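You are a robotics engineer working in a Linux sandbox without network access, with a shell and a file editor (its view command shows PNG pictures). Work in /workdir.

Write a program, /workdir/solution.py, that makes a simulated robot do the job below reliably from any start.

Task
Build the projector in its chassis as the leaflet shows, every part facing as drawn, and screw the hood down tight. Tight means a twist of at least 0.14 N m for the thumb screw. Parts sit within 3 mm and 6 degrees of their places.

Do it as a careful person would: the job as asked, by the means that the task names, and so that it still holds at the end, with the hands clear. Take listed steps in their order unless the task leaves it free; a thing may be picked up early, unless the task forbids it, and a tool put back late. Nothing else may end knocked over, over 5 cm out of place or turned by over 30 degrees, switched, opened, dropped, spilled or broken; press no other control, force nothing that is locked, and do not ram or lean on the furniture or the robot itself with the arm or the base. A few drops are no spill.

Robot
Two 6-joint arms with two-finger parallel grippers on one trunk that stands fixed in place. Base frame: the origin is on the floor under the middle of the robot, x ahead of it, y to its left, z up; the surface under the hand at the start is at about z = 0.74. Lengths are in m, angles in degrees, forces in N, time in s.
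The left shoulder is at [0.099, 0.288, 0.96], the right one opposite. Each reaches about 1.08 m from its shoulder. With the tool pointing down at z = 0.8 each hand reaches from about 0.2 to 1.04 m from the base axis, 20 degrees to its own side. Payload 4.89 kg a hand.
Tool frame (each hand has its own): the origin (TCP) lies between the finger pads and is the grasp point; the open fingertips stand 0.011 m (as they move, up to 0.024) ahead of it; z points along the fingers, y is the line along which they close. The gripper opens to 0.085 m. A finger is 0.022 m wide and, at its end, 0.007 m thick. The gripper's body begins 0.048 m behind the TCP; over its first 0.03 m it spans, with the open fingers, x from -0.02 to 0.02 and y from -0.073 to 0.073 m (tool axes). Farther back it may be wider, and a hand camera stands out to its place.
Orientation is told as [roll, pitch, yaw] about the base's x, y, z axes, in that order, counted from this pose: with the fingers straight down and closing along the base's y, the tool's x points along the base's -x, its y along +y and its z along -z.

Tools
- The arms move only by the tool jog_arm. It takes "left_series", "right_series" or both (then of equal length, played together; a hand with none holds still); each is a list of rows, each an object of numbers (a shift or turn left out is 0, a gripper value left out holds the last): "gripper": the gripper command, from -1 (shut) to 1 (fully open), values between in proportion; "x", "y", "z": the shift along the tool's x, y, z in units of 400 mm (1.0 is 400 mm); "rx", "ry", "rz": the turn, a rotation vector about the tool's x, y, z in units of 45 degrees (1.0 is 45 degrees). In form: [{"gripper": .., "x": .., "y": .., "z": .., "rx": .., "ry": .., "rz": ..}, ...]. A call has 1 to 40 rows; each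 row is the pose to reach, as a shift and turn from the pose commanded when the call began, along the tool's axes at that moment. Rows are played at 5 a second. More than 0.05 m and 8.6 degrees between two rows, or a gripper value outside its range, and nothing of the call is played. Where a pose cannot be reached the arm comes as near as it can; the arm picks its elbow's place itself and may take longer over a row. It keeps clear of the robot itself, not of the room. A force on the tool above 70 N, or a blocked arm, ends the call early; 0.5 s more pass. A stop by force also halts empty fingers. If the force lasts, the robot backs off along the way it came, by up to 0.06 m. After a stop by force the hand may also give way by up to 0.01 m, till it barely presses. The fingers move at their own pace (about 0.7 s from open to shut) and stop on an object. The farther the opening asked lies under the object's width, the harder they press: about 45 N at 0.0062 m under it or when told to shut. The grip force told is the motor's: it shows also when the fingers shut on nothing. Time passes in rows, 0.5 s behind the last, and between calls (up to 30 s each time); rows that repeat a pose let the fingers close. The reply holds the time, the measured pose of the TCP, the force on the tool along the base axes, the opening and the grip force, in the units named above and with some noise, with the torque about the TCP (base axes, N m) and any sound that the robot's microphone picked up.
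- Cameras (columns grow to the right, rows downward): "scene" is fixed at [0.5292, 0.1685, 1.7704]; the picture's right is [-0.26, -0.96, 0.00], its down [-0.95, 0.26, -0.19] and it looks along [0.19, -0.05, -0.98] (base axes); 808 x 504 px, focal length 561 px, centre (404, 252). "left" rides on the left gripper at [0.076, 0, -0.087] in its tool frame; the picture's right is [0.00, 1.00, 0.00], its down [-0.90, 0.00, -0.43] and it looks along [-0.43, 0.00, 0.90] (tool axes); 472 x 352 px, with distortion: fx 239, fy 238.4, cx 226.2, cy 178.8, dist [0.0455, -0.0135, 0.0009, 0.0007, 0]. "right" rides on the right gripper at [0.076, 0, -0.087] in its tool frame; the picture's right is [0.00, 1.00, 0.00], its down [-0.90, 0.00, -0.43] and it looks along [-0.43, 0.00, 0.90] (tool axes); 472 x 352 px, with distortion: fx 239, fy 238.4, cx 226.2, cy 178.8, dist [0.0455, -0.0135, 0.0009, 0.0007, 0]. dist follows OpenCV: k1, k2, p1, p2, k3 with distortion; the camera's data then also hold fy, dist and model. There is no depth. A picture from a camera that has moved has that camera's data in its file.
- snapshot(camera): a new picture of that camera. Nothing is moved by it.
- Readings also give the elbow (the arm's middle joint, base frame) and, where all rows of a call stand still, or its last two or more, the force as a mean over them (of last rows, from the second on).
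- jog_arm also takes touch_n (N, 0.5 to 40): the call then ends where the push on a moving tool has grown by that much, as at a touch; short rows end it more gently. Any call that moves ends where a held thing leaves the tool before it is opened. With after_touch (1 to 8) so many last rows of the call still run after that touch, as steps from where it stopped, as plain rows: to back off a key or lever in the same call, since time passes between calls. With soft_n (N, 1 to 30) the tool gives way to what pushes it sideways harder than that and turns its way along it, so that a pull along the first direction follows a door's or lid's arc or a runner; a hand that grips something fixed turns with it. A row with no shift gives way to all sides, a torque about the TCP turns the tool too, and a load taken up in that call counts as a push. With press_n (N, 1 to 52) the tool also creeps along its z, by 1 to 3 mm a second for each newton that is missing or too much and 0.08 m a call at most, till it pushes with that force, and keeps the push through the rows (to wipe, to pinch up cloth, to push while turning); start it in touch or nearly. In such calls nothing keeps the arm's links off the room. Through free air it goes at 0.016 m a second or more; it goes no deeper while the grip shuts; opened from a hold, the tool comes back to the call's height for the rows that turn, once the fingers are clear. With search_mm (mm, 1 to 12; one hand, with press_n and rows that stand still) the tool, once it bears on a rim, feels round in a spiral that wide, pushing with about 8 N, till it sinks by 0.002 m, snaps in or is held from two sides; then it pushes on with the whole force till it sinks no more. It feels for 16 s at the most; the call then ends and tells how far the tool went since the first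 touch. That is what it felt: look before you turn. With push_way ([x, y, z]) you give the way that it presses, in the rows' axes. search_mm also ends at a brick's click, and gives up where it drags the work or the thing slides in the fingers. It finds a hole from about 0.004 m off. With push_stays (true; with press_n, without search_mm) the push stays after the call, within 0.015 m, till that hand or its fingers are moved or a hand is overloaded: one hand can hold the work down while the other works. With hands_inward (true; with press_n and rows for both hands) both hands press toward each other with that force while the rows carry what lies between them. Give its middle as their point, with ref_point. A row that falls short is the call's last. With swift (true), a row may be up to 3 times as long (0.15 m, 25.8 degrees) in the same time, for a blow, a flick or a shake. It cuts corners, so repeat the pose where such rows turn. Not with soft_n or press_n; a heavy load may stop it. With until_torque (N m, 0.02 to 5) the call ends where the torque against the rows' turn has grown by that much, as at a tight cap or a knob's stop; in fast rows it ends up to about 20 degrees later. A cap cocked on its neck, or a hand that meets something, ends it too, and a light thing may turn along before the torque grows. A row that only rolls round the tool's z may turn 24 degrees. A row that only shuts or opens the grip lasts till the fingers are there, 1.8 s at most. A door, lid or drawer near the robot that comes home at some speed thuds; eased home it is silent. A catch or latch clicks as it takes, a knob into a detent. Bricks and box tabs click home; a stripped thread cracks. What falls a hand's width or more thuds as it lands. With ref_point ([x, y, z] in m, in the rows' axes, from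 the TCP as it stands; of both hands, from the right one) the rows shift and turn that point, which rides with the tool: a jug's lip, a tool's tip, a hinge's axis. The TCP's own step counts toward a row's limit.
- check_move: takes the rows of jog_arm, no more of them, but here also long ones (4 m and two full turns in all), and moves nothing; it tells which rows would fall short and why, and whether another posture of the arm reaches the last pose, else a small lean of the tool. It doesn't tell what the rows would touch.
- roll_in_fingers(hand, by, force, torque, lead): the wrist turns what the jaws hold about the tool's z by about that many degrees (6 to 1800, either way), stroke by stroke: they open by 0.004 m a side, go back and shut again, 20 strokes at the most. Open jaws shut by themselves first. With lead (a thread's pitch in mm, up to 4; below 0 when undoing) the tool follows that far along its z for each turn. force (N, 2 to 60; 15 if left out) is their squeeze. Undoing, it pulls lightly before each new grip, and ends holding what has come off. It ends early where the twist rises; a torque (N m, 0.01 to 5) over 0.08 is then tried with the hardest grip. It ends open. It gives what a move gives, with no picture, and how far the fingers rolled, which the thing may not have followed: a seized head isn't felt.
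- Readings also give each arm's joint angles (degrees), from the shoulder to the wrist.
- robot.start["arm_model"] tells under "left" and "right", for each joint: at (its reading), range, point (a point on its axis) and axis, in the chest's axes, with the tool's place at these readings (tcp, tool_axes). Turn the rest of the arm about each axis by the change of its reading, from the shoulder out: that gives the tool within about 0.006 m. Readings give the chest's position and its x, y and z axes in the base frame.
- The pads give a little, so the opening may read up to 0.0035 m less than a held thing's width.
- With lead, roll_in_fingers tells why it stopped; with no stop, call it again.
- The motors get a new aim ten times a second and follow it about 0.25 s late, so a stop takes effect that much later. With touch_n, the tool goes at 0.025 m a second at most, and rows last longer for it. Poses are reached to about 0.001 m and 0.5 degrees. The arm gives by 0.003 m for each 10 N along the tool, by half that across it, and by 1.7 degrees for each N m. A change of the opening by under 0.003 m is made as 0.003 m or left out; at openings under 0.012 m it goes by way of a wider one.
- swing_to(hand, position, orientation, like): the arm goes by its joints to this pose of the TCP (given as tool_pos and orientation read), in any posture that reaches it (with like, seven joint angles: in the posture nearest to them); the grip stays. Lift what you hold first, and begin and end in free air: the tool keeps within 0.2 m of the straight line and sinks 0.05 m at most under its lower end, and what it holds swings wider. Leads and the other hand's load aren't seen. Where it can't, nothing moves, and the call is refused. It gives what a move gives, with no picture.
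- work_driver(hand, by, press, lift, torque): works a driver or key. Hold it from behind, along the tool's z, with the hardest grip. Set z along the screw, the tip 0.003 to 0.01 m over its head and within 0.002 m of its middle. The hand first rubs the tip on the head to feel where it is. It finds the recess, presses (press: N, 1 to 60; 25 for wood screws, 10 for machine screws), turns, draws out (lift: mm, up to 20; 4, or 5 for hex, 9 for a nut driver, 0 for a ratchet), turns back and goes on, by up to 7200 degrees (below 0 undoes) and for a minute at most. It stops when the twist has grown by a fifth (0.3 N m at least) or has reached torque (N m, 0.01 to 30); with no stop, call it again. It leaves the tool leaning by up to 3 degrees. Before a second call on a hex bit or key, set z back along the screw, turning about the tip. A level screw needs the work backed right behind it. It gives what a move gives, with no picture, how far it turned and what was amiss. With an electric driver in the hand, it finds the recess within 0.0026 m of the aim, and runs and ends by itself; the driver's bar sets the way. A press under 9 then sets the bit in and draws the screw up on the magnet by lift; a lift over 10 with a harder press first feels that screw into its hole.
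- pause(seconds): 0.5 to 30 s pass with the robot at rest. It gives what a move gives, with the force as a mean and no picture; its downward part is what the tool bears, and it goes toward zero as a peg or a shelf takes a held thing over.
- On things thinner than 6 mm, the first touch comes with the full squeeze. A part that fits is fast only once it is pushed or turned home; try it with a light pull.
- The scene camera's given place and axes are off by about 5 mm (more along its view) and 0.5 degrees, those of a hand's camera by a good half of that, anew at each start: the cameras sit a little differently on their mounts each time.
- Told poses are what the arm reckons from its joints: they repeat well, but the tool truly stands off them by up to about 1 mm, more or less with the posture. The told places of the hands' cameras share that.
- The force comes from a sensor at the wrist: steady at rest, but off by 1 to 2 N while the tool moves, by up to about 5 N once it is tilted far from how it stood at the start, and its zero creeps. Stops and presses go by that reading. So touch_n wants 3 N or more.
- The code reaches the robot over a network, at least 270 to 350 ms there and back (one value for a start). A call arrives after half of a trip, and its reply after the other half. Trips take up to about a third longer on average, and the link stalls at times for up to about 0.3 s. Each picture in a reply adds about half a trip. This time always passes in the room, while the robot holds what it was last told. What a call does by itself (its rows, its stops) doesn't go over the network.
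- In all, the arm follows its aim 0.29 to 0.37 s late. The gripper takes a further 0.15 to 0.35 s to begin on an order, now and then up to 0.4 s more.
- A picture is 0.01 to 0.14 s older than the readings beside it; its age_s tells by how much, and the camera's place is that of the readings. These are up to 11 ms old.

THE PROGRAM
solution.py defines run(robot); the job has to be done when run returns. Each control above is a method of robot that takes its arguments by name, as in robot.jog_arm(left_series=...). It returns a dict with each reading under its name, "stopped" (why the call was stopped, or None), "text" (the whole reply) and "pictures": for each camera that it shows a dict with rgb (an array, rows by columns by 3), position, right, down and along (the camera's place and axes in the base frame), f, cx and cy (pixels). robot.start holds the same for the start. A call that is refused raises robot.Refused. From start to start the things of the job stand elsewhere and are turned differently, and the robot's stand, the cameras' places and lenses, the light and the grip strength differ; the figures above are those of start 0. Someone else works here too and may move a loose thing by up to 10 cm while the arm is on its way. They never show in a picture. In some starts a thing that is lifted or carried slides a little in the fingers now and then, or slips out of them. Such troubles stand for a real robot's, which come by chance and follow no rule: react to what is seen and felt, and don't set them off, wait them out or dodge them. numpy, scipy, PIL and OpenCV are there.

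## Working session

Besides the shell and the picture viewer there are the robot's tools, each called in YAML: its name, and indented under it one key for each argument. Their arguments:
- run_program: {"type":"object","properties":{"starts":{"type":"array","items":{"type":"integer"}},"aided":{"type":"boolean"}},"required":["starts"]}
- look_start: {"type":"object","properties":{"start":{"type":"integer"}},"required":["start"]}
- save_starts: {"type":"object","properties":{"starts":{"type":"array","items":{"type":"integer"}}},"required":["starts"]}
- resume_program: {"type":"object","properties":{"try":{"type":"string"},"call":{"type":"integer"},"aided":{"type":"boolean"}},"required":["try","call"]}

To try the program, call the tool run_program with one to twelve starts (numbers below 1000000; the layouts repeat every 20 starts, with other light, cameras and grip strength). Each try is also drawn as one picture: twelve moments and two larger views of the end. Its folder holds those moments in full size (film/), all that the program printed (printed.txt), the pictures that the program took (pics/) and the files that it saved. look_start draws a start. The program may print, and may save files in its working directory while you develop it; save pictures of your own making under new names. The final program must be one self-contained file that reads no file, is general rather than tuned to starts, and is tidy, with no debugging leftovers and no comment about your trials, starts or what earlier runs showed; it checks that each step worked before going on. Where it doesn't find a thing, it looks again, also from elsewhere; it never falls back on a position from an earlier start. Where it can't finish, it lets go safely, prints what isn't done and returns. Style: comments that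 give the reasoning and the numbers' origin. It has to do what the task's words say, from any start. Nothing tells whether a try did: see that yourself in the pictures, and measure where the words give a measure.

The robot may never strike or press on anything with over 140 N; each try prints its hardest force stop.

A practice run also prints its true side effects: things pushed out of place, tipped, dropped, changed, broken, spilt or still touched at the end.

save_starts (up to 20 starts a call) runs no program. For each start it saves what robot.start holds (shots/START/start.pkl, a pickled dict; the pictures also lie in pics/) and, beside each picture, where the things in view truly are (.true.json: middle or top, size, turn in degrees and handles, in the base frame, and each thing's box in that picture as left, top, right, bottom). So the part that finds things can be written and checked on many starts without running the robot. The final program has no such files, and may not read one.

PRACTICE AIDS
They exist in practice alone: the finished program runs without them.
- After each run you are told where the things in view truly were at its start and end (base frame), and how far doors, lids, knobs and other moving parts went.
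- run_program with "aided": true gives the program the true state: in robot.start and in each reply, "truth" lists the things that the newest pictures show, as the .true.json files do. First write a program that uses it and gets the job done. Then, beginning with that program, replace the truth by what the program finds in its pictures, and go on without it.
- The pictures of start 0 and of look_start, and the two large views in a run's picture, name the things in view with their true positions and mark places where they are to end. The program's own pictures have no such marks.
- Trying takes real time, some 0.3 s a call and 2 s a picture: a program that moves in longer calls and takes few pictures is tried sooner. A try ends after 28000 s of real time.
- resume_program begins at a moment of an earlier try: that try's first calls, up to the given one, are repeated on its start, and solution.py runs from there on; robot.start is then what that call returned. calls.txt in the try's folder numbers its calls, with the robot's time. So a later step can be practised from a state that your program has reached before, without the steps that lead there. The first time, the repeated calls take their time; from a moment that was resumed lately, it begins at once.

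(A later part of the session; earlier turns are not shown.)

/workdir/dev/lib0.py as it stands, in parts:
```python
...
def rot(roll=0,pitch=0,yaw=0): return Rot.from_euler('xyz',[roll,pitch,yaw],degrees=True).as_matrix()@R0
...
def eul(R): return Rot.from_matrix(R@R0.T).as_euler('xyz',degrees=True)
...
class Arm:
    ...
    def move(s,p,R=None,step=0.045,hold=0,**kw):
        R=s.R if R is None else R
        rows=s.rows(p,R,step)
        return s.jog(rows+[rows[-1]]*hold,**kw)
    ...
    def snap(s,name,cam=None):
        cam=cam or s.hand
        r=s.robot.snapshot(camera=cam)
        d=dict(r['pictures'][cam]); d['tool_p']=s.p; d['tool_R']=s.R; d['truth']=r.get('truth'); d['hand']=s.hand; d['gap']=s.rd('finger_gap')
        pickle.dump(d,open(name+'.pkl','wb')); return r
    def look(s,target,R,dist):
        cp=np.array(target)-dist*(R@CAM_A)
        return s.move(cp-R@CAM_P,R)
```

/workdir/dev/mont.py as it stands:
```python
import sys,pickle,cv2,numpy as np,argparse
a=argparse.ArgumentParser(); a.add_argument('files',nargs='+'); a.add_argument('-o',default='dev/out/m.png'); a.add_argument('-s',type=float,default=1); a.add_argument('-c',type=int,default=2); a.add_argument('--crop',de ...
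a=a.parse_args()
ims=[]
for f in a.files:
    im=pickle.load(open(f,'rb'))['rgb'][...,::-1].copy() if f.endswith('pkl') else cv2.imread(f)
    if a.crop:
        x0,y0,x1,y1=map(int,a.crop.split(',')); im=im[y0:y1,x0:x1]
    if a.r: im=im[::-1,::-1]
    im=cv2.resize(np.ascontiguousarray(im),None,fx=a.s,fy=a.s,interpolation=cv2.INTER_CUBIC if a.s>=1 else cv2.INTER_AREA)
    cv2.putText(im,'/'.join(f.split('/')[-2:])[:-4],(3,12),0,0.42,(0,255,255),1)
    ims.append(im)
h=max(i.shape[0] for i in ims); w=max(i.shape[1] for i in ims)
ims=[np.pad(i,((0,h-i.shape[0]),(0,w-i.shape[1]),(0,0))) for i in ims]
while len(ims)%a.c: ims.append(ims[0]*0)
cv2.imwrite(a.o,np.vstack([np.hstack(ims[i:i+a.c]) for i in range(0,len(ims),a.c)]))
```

View /workdir/dev/out/a.png

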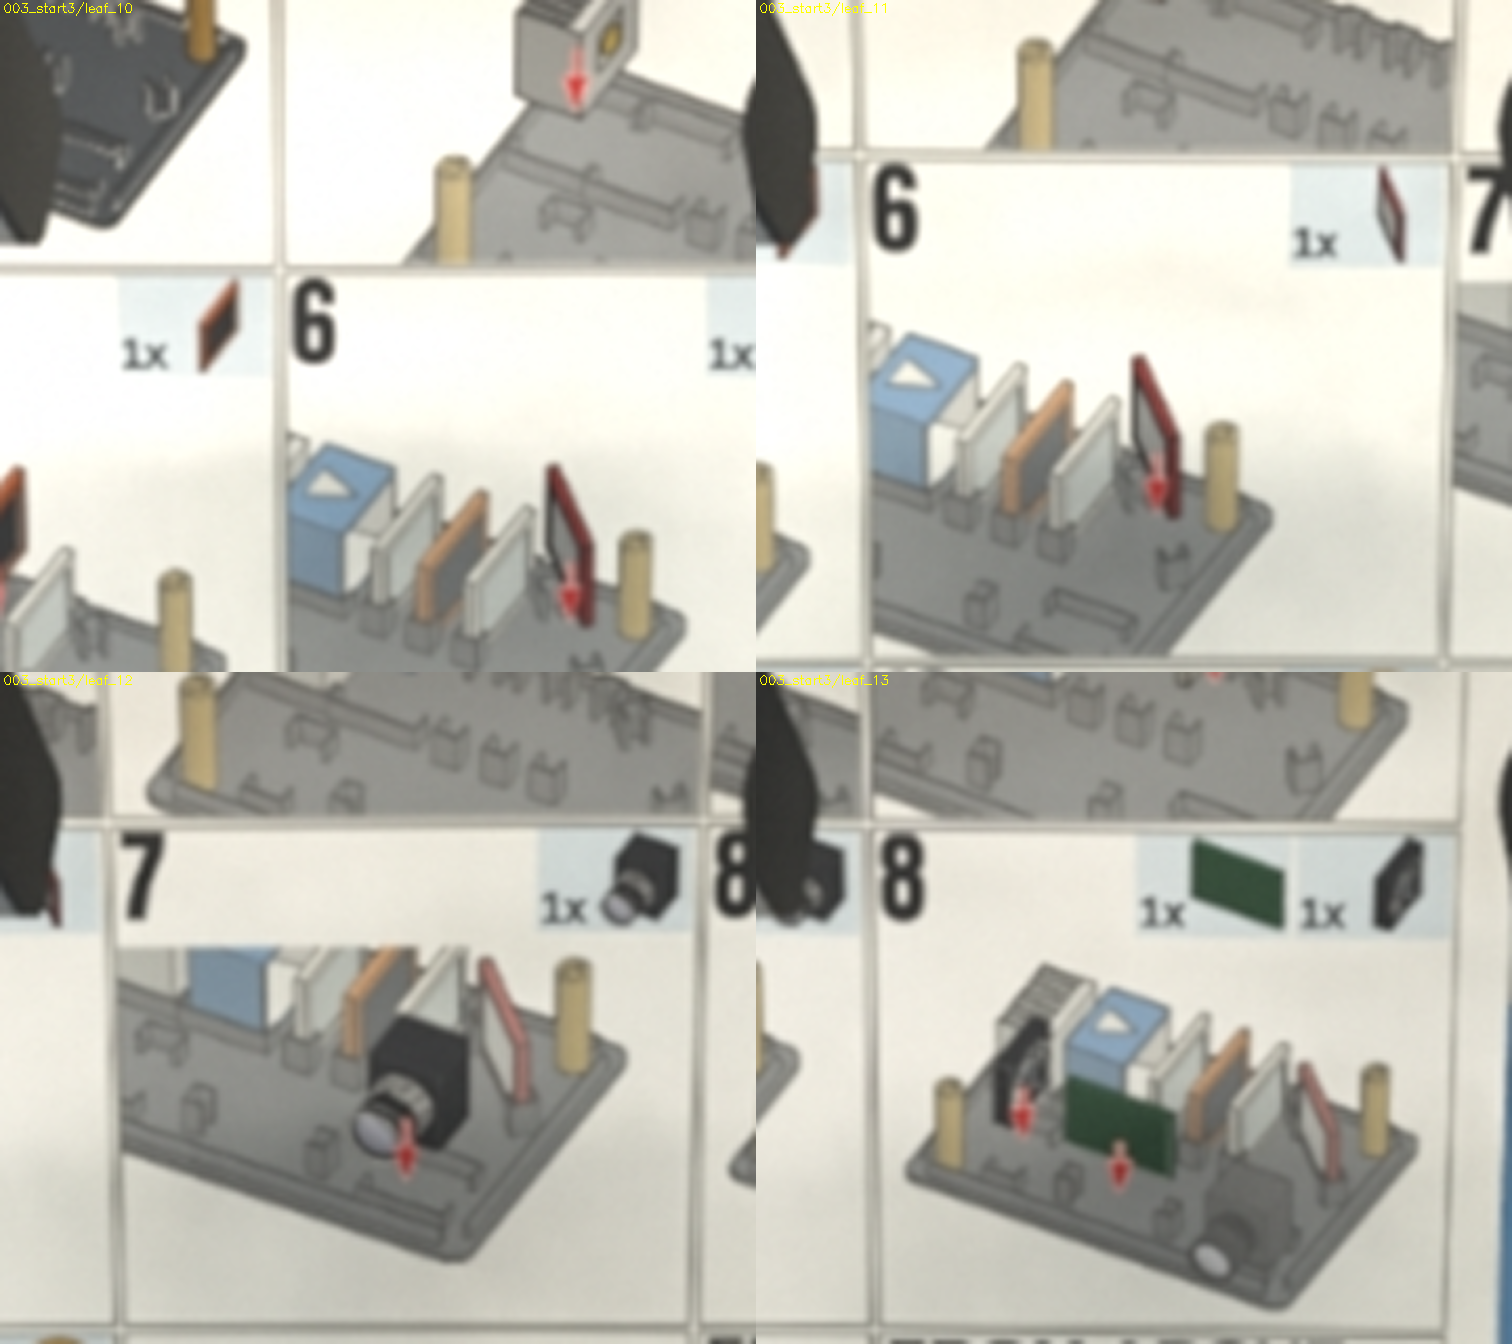

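View /workdir/dev/out/b.png

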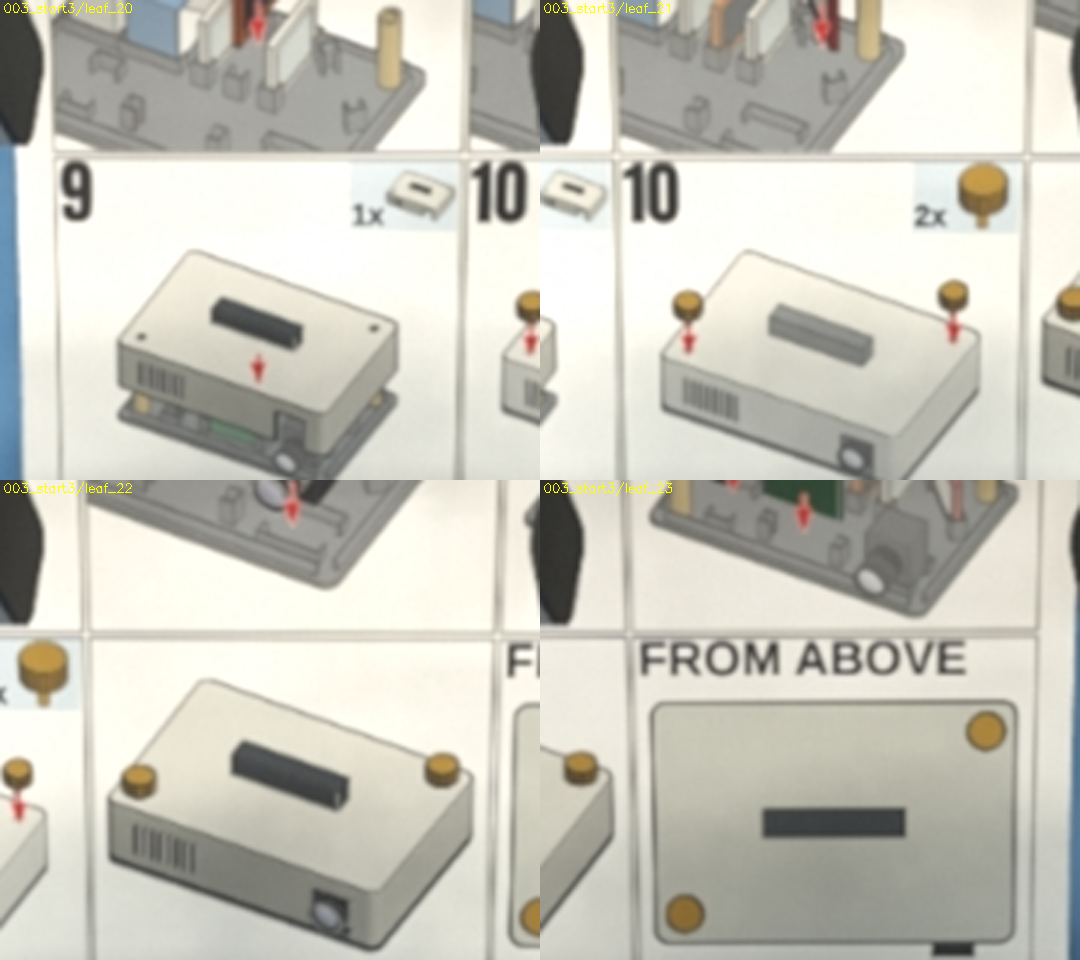

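```bash
cd /workdir; python3 -c "
import pickle,cv2,numpy as np
for s in range(20):
    d=pickle.load(open(f'shots/{s}/start.pkl','rb'))
    o=[]
    for c in ('left','right','scene'):
        im=d['pictures'][c]['rgb']; g=cv2.cvtColor(im,cv2.COLOR_RGB2GRAY).astype(np.float32)
        def gm(g): return np.hypot(cv2.Sobel(g,-1,1,0),cv2.Sobel(g,-1,0,1))
        a=gm(g); b=gm(cv2.GaussianBlur(g,(0,0),2))
        m=a>np.percentile(a,99)
        nz=np.median(abs(g-cv2.medianBlur(g,5)))
        o.append('%s sharp %.2f noise %.1f mean %s'%(c,np.median(a[m]/b[m]),np.std((g-cv2.GaussianBlur(g,(0,0),2))[b<8]),im.reshape(-1,3).mean(0).round()))
    print(s,' | '.join(o), d['pictures']['left']['cx'],d['pictures']['right']['dist'][0])
"
```

```text
0 left sharp 2.18 noise 1.5 mean [ 87. 110. 123.] | right sharp 2.38 noise 1.9 mean [103. 119. 130.] | scene sharp 3.69 noise 2.4 mean [108. 126. 140.] 226.2 0.0455
1 left sharp 2.16 noise 1.6 mean [ 97. 120. 130.] | right sharp 2.16 noise 2.2 mean [ 83.  95. 102.] | scene sharp 4.02 noise 3.3 mean [ 98. 112. 119.] 226.2 0.0455
2 left sharp 2.86 noise 1.5 mean [ 91. 114. 123.] | right sharp 2.19 noise 1.3 mean [101. 119. 124.] | scene sharp 3.09 noise 2.1 mean [120. 133. 135.] 226.2 0.0455
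3 left sharp 2.77 noise 1.8 mean [105. 140. 159.] | right sharp 2.18 noise 1.7 mean [113. 130. 140.] | scene sharp 2.89 noise 2.7 mean [142. 165. 174.] 226.2 0.0455
4 left sharp 2.29 noise 2.2 mean [ 87. 109. 122.] | right sharp 2.64 noise 2.5 mean [120. 135. 146.] | scene sharp 4.00 noise 3.9 mean [123. 140. 146.] 226.2 0.0455
5 left sharp 2.53 noise 2.1 mean [ 89. 122. 148.] | right sharp 3.02 noise 2.1 mean [ 94. 109. 119.] | scene sharp 3.97 noise 2.6 mean [105. 126. 139.] 226.2 0.0455
6 left sharp 3.10 noise 1.9 mean [ 77. 103. 125.] | right sharp 2.68 noise 2.8 mean [ 96. 114. 127.] | scene sharp 3.22 noise 2.1 mean [119. 138. 148.] 226.2 0.0455
7 left sharp 2.87 noise 2.5 mean [ 91. 117. 132.] | right sharp 2.82 noise 2.3 mean [114. 131. 140.] | scene sharp 3.49 noise 2.9 mean [139. 147. 151.] 226.2 0.0455
8 left sharp 3.11 noise 2.3 mean [ 87. 114. 130.] | right sharp 1.94 noise 1.6 mean [107. 127. 141.] | scene sharp 3.31 noise 2.2 mean [131. 146. 148.] 226.2 0.0455
9 left sharp 2.64 noise 2.5 mean [ 94. 119. 137.] | right sharp 2.73 noise 2.3 mean [111. 126. 136.] | scene sharp 2.96 noise 2.0 mean [118. 127. 133.] 226.2 0.0455
10 left sharp 2.77 noise 1.9 mean [ 94. 113. 119.] | right sharp 2.09 noise 1.3 mean [83. 93. 97.] | scene sharp 3.81 noise 2.4 mean [110. 128. 131.] 226.2 0.0455
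11 left sharp 2.78 noise 2.4 mean [ 89. 115. 131.] | right sharp 2.46 noise 2.7 mean [111. 125. 136.] | scene sharp 4.19 noise 3.0 mean [121. 128. 131.] 226.2 0.0455
12 left sharp 2.21 noise 1.2 mean [101. 123. 131.] | right sharp 2.78 noise 2.3 mean [ 99. 118. 128.] | scene sharp 3.22 noise 2.5 mean [119. 136. 143.] 226.2 0.0455
13 left sharp 2.64 noise 1.9 mean [102. 134. 151.] | right sharp 2.84 noise 2.9 mean [112. 122. 129.] | scene sharp 3.27 noise 2.3 mean [111. 121. 124.] 226.2 0.0455
14 left sharp 3.08 noise 2.4 mean [ 81. 101. 110.] | right sharp 2.52 noise 2.4 mean [105. 117. 125.] | scene sharp 3.56 noise 2.3 mean [130. 144. 143.] 226.2 0.0455
15 left sharp 2.16 noise 1.7 mean [ 92. 126. 148.] | right sharp 2.82 noise 2.2 mean [ 94. 113. 131.] | scene sharp 3.38 noise 2.1 mean [100. 114. 120.] 226.2 0.0455
16 left sharp 2.61 noise 2.8 mean [ 86. 110. 123.] | right sharp 2.70 noise 2.2 mean [105. 125. 138.] | scene sharp 3.05 noise 2.1 mean [ 95. 111. 117.] 226.2 0.0455
17 left sharp 2.44 noise 1.3 mean [ 93. 104. 105.] | right sharp 2.94 noise 2.5 mean [103. 119. 124.] | scene sharp 3.99 noise 3.0 mean [108. 118. 117.] 226.2 0.0455
18 left sharp 2.55 noise 2.1 mean [112. 142. 155.] | right sharp 2.08 noise 1.8 mean [116. 129. 133.] | scene sharp 2.88 noise 2.1 mean [141. 157. 156.] 226.2 0.0455
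19 left sharp 3.49 noise 2.4 mean [ 84. 112. 124.] | right sharp 3.15 noise 2.8 mean [ 96. 102.  99.] | scene sharp 3.96 noise 3.0 mean [127. 129. 126.] 226.2 0.0455
```

```bash
cd /workdir; cat dev/lib0.py > solution.py; cat >> solution.py <<'EOF'
def run(robot):
    st={'last':robot.start}
    L=Arm(robot,'left',st); Rr=Arm(robot,'right',st)
    Rr.move([0.5,-0.55,1.05],rot(0,0,0)); L.move([0.5,0.6,1.05],rot(0,0,0))
    r=L.snap('scene','scene')
    T={}
    for t in r['truth']: T.setdefault(t['name'],[]).append(t)
    print(T)
    def around(A,name,c,yaws,dist,pitch=0):
        for y in yaws:
            R=rot(0,pitch,y)
            while abs(eul(A.R)[2]-y)>100: A.move(A.p,rot(0,pitch,eul(A.R)[2]+np.sign(y-eul(A.R)[2])*90))
            A.look(c,R,dist); A.snap(f'{name}_{A.hand[0]}_{pitch}_{y}')
    ch=np.array([0.78,-0.03,0.75])
    L.move([0.7,0.1,0.95],rot(0,0,0))
    around(L,'chas',ch,[0],0.26,25)
    for i,dy in enumerate((0.06,0,-0.06)):
        for j,dx in enumerate((-0.03,0.035)):
            around(L,f'chas{i}{j}',ch+[dx,dy,0],[0],0.185,25)
    around(L,'chasA',ch+[0,0.045,0],[-175,-135,-90,-45,0,45,90,135],0.175)
    around(L,'chasB',ch+[0,-0.045,0],[135,90,45,0,-45,-90,-135,-175],0.175)
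    L.move(L.p+[0,0,0.05])
    around(L,'rackA',[0.84,0.15,0.77],[-150,-90,-45,0,45,90,150],0.15)
    around(L,'rackB',[0.84,0.26,0.77],[150,90,45,0,-45,-90,-150],0.15)
    around(L,'lens',T['lens unit'][0]['centre'],[-165,-124,-80,-34,11,56,101,146],0.145)
    around(L,'lamp',T['finned lamp block'][0]['centre'],[140,115,70,25,-20,-65,-110,-155],0.145)
    around(L,'screw',[0.64,0.09,0.751],[-170,-141,-96,-51,-6,39,84,125],0.16)
    L.move(L.p+[0,0,0.1])
    L.move([0.85,0.3,0.95],rot(0,0,90))
    around(L,'funnel',T['blue light funnel'][0]['centre'],[35,-10,-55,-100,-145],0.145)
    L.move(L.p+[-0.05,0.05,0.15])
    L.move([0.6,0.5,1.0],rot(0,0,-60))
    Rr.move([0.75,-0.25,0.95],rot(0,0,0))
    around(Rr,'fan',T['cooling fan'][0]['centre'],[-146,-100,-56,-11,34,80,124,169],0.16)
    Rr.move(Rr.p+[0,0,0.1])
    around(Rr,'hood',T['projector hood'][0]['centre'],[158,113,68,23,-22,-67,-112,-157],0.28,-15)
    Rr.move(Rr.p+[0,0,0.05],rot(0,0,-120))
    around(Rr,'stand',[0.645,-0.11,0.745],[-120,-90,-45,0,45,90,150],0.17)
    Rr.move(Rr.p+[0,0,0.1])
EOF
```

```text
(no output)
```

run_program:
  starts: [19]
  aided: true

```text
start 19: the program ran to its end; ended at 285 s after 194 calls; force stops 0; side effects: none; picture: runs/004_start19/film.png
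truly, at the start (base frame, m): finned lamp block middle [0.601, 0.181, 0.761], turned 70.0 degrees; blue light funnel middle [0.972, 0.254, 0.761], turned 35.0 degrees; fresnel lens middle [0.84, 0.295, 0.767], turned -90.0 degrees; picture panel middle [0.84, 0.255, 0.767], turned -90.0 degrees; fresnel lens middle [0.84, 0.175, 0.767], turned -90.0 degrees; fold mirror middle [0.84, 0.215, 0.767], turned -90.0 degrees; lens unit middle [0.776, 0.38, 0.76], turned -124.0 degrees; cooling fan middle [0.808, -0.213, 0.76], turned -146.0 degrees; driver board middle [0.84, 0.135, 0.765], turned -90.0 degrees; projector hood middle [0.655, -0.375, 0.774], turned -67.0 degrees; thumb screw middle [0.896, -0.281, 0.751], turned -146.0 degrees; thumb screw middle [0.64, 0.091, 0.751], turned -96.0 degrees; projector chassis middle [0.78, -0.03, 0.772], turned -90.0 degrees
truly, at the end (base frame, m): finned lamp block middle [0.601, 0.181, 0.761], turned 70.0 degrees; blue light funnel middle [0.972, 0.254, 0.761], turned 35.0 degrees; fresnel lens middle [0.84, 0.295, 0.767], turned -90.0 degrees; picture panel middle [0.84, 0.255, 0.767], turned -90.0 degrees; fresnel lens middle [0.84, 0.175, 0.767], turned -90.0 degrees; fold mirror middle [0.84, 0.215, 0.767], turned -90.0 degrees; lens unit middle [0.776, 0.38, 0.76], turned -124.0 degrees; cooling fan middle [0.808, -0.213, 0.76], turned -146.0 degrees; driver board middle [0.84, 0.135, 0.765], turned -90.0 degrees; projector hood middle [0.655, -0.375, 0.774], turned -67.0 degrees; thumb screw middle [0.896, -0.281, 0.751], turned -146.0 degrees; thumb screw middle [0.64, 0.091, 0.751], turned -96.0 degrees; projector chassis middle [0.78, -0.03, 0.772], turned -90.0 degrees; projector leaflet middle [1.058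, -0.087, 0.873], turned -88.0 degrees
{'finned lamp block': [{'name': 'finned lamp block', 'centre': [0.601, 0.181, 0.761], 'size': [0.028, 0.044, 0.042], 'yaw': 70.0, 'tilt': 0, 'foot_top_z': [0.74, 0.782]}], 'blue light funnel': [{'name': 'blue light funnel', 'centre': [0.972, 0.254, 0.761], 'size': [0.032, 0.046, 0.043], 'yaw': 35.0, 'tilt': 0, 'foot_top_z': [0.74, 0.783]}], 'fresnel lens': [{'name': 'fresnel lens', 'centre': [0.84, 0.295, 0.767], 'size': [0.005, 0.052, 0.044], 'yaw': -90.0, 'tilt': 0, 'foot_top_z': [0.745, 0.789]}, {'name': 'fresnel lens', 'centre': [0.84, 0.175, 0.767], 'size': [0.005, 0.052, 0.044], 'yaw': -90.0, 'tilt': 0, 'foot_top_z': [0.745, 0.789]}], 'picture panel': [{'name': 'picture panel', 'centre': [0.84, 0.255, 0.767], 'size': [0.005, 0.052, 0.044], 'yaw': -90.0, 'tilt': 0, 'foot_top_z': [0.745, 0.789]}], 'fold mirror': [{'name': 'fold mirror', 'centre': [0.84, 0.215, 0.767], 'size': [0.005, 0.052, 0.044], 'yaw': -90.0, 'tilt': 0, 'foot_top_z': [0.745, 0.789]}], 'lens unit': [{'name': 'lens unit', 'centre': [0.776, 0.38, 0.76], 'size': [0.032, 0.052, 0.041], 'yaw': -124.0, 'tilt': 0, 'foot_top_z': [0.74, 0.781]}], 'cooling fan': [{'name': 'cooling fan', 'centre': [0.808, -0.213, 0.76], 'size': [0.012, 0.04, 0.04], 'yaw': -146.0, 'tilt': 0, 'foot_top_z': [0.74, 0.78]}], 'driver board': [{'name': 'driver board', 'centre': [0.84, 0.135, 0.765], 'size': [0.005, 0.056, 0.04], 'yaw': -90.0, 'tilt': 0, 'foot_top_z': [0.745, 0.785]}], 'projector hood': [{'name': 'projector hood', 'centre': [0.655, -0.375, 0.774], 'size': [0.204, 0.138, 0.069], 'yaw': -67.0, 'tilt': 0, 'foot_top_z': [0.74, 0.809]}], 'thumb screw': [{'name': 'thumb screw', 'centre': [0.896, -0.281, 0.751], 'size': [0.022, 0.022, 0.028], 'yaw': -146.0, 'tilt': 90, 'foot_top_z': [0.74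, 0.762]}, {'name': 'thumb screw', 'centre': [0.64, 0.091, 0.751], 'size': [0.022, 0.022, 0.028], 'yaw': -96.0, 'tilt': 90, 'foot_top_z': [0.74, 0.762]}]}
```

```bash
cd /workdir; D=runs/004_start19; python3 dev/mont.py $D/chas_l_25_0.pkl -c 1 -s 4.5 -r --crop 100,80,360,280 -o dev/out/a.png; python3 dev/mont.py $D/chasA_l_0_{-45,90}.pkl $D/chasB_l_0_{-90,45}.pkl -s 2.2 -r --crop 60,20,400,320 -o dev/out/b.png
```

```text
(no output)
```

View /workdir/dev/out/a.png

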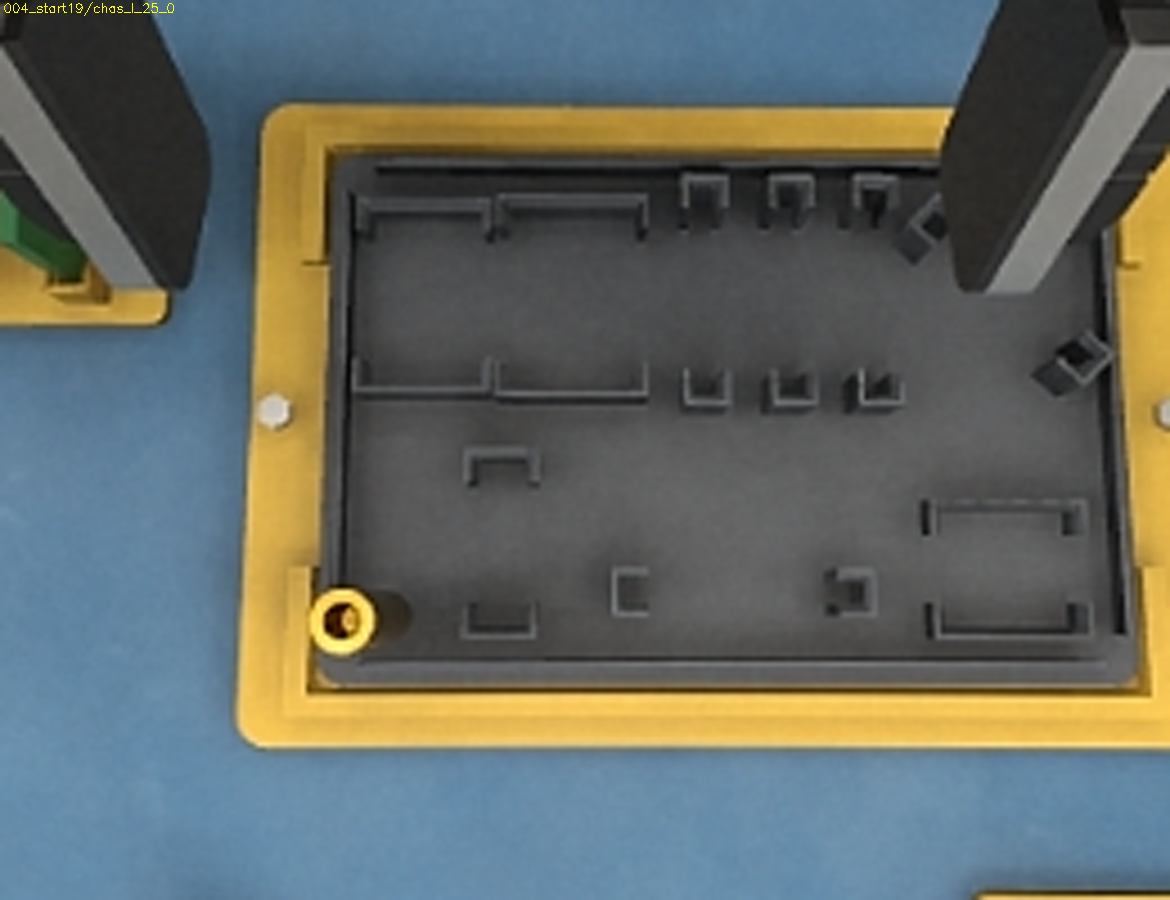

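View /workdir/dev/out/b.png

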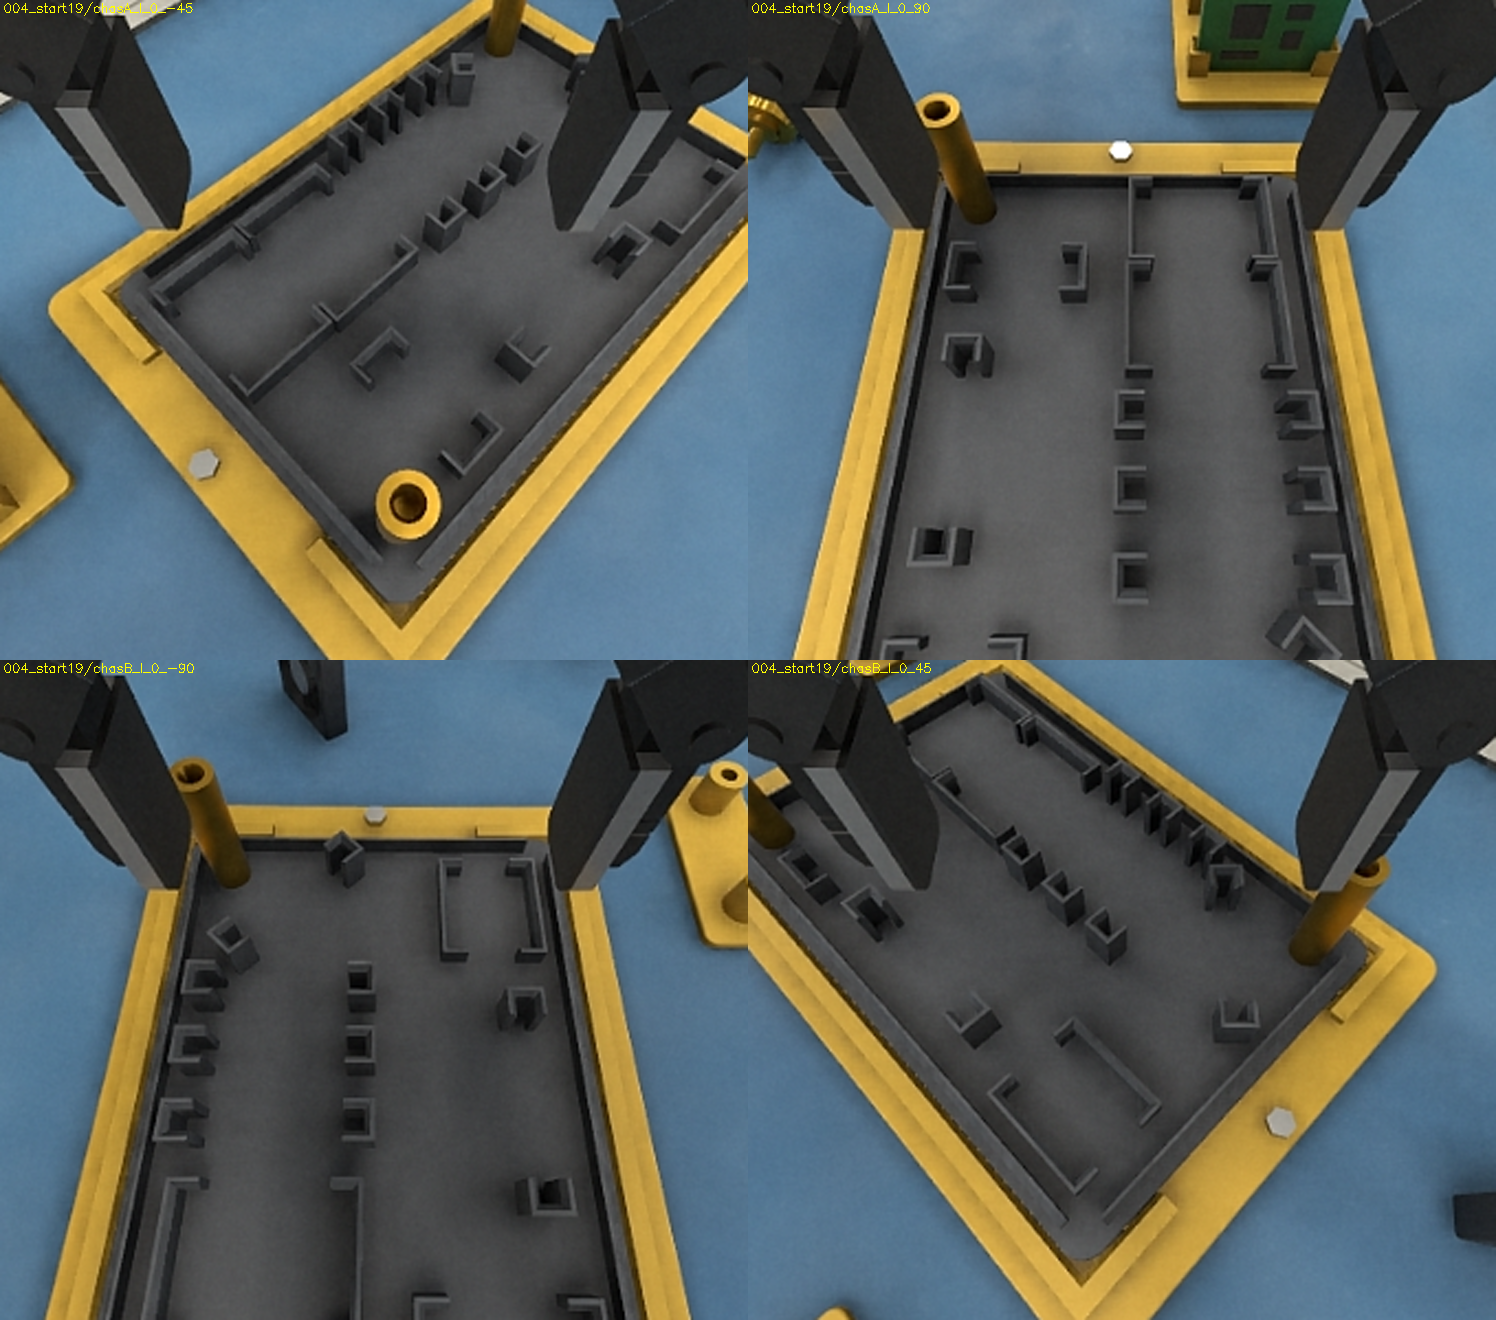

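```bash
cd /workdir; D=runs/004_start19; python3 dev/mont.py $D/rackA_l_0_{-90,90}.pkl $D/rackB_l_0_{-90,90}.pkl $D/rackA_l_0_{-45,45}.pkl -c 3 -s 1.9 -r --crop 90,0,360,300 -o dev/out/a.png; python3 dev/mont.py $D/lens_l_0_{-165,-124,-80,-34,146}.pkl $D/lamp_l_0_{115,70,-20,-65,-110}.pkl $D/funnel*.pkl $D/fan_r_0_{-146,-100,-56,34,80}.pkl -c 5 -s 2.5 -r --crop 166,120,286,240 -o dev/out/b.png
```

```text
(no output)
```

View /workdir/dev/out/a.png

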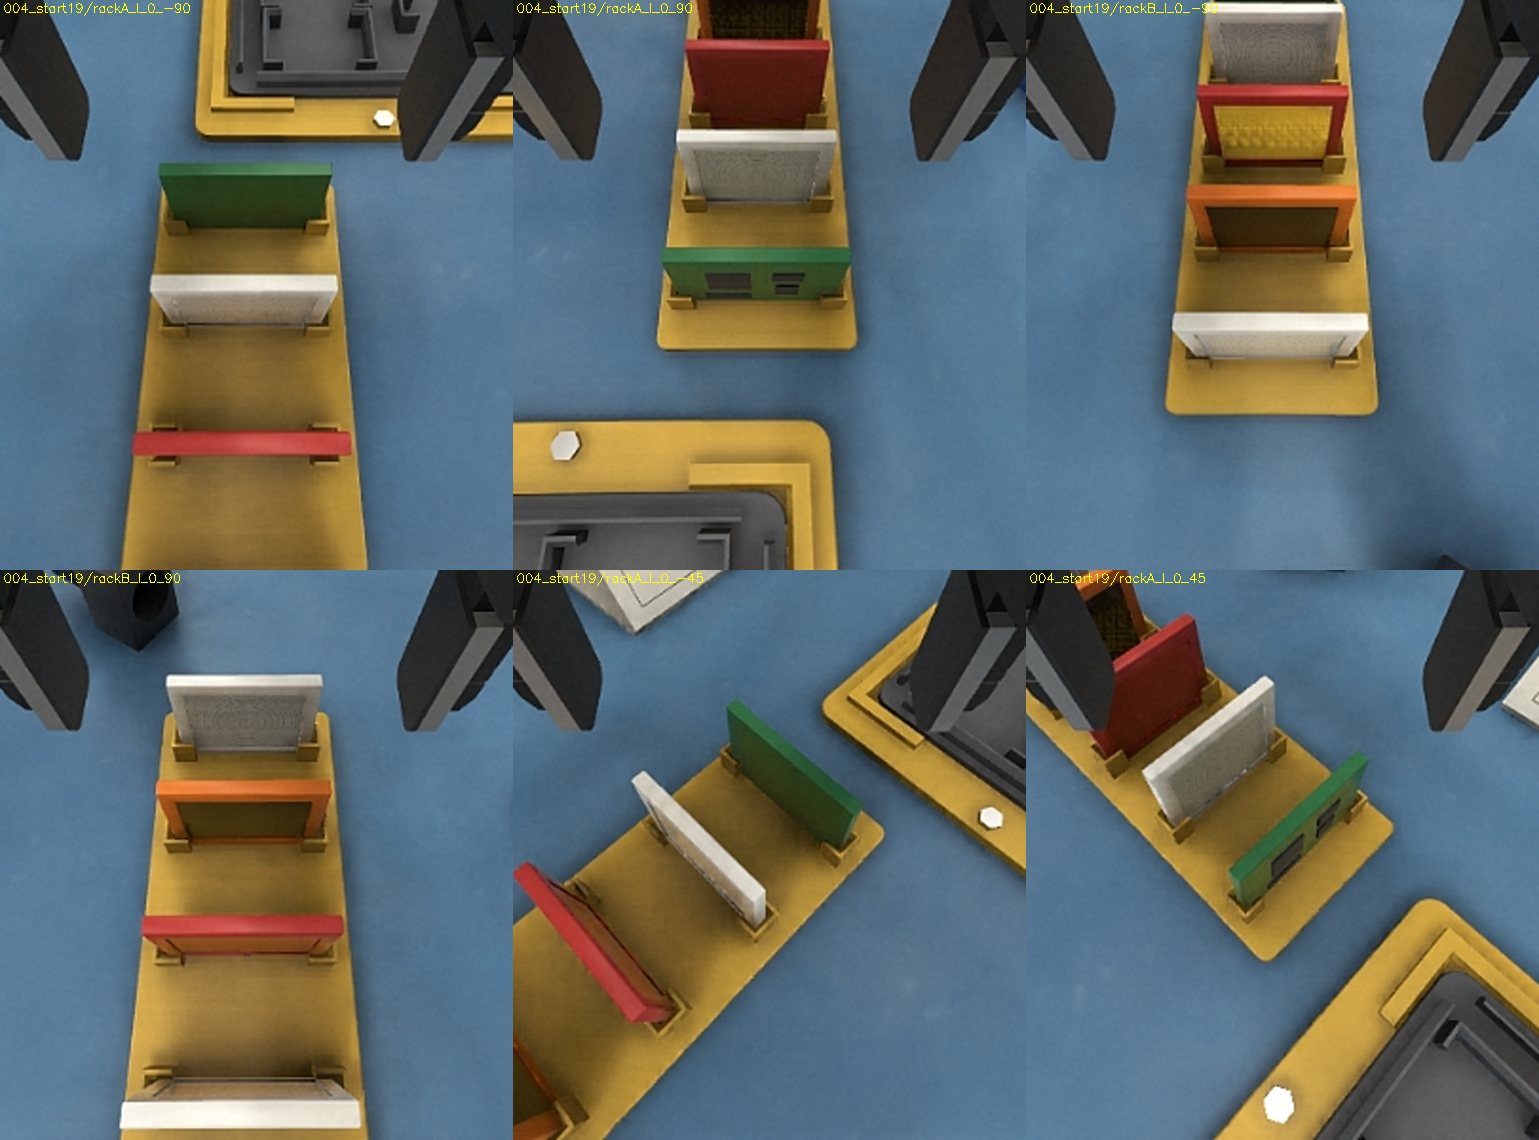

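View /workdir/dev/out/b.png

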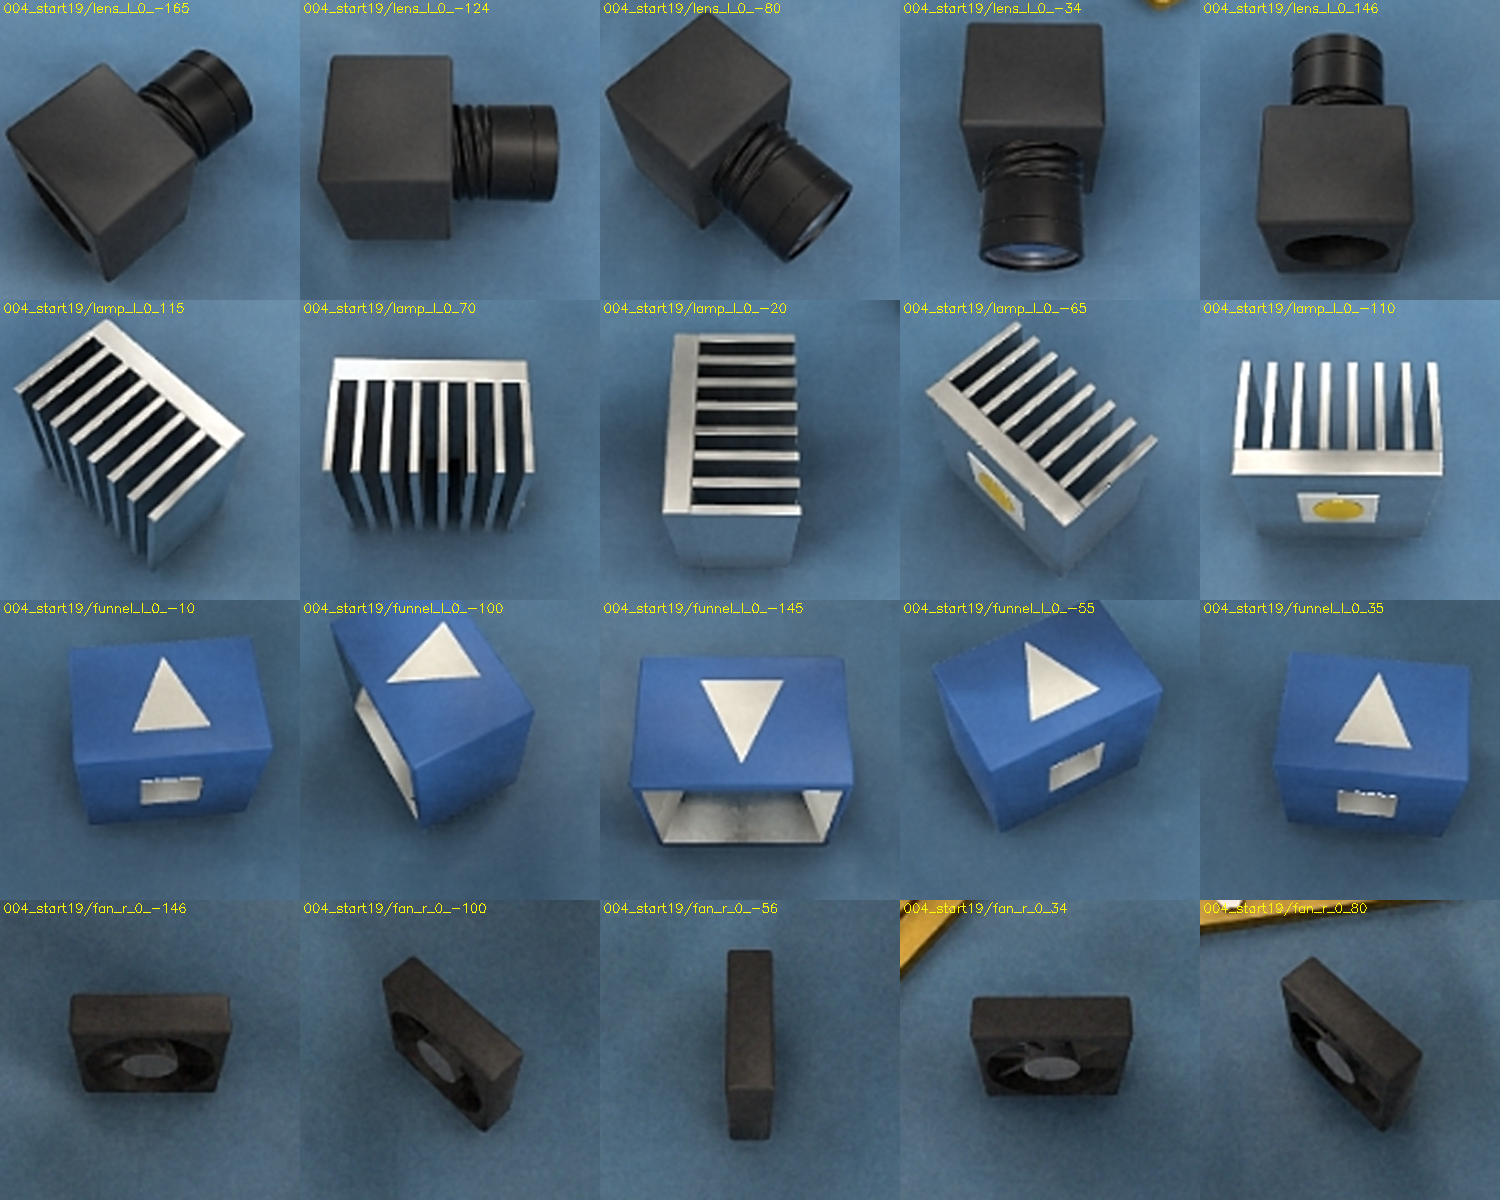

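```bash
cd /workdir; D=runs/004_start19; python3 dev/mont.py $D/hood_r_-15_{158,113,68,23,-22,-157}.pkl -c 3 -s 1.7 -r --crop 90,60,370,300 -o dev/out/a.png; python3 dev/mont.py $D/screw*.pkl  -c 4 -s 5 -r --crop 194,146,258,210 -o dev/out/b.png;  python3 dev/mont.py $D/stand_r_0_{-90,0,45}.pkl  -c 3 -s 2.66 -r --crop 146,100,306,260 -o dev/out/c.png; python3 -c "
import cv2,numpy as np
b=cv2.imread('dev/out/b.png');c=cv2.imread('dev/out/c.png');c=cv2.resize(c,(b.shape[1],c.shape[0]));cv2.imwrite('dev/out/b.png',np.vstack([b,c]))"
```

```text
(no output)
```

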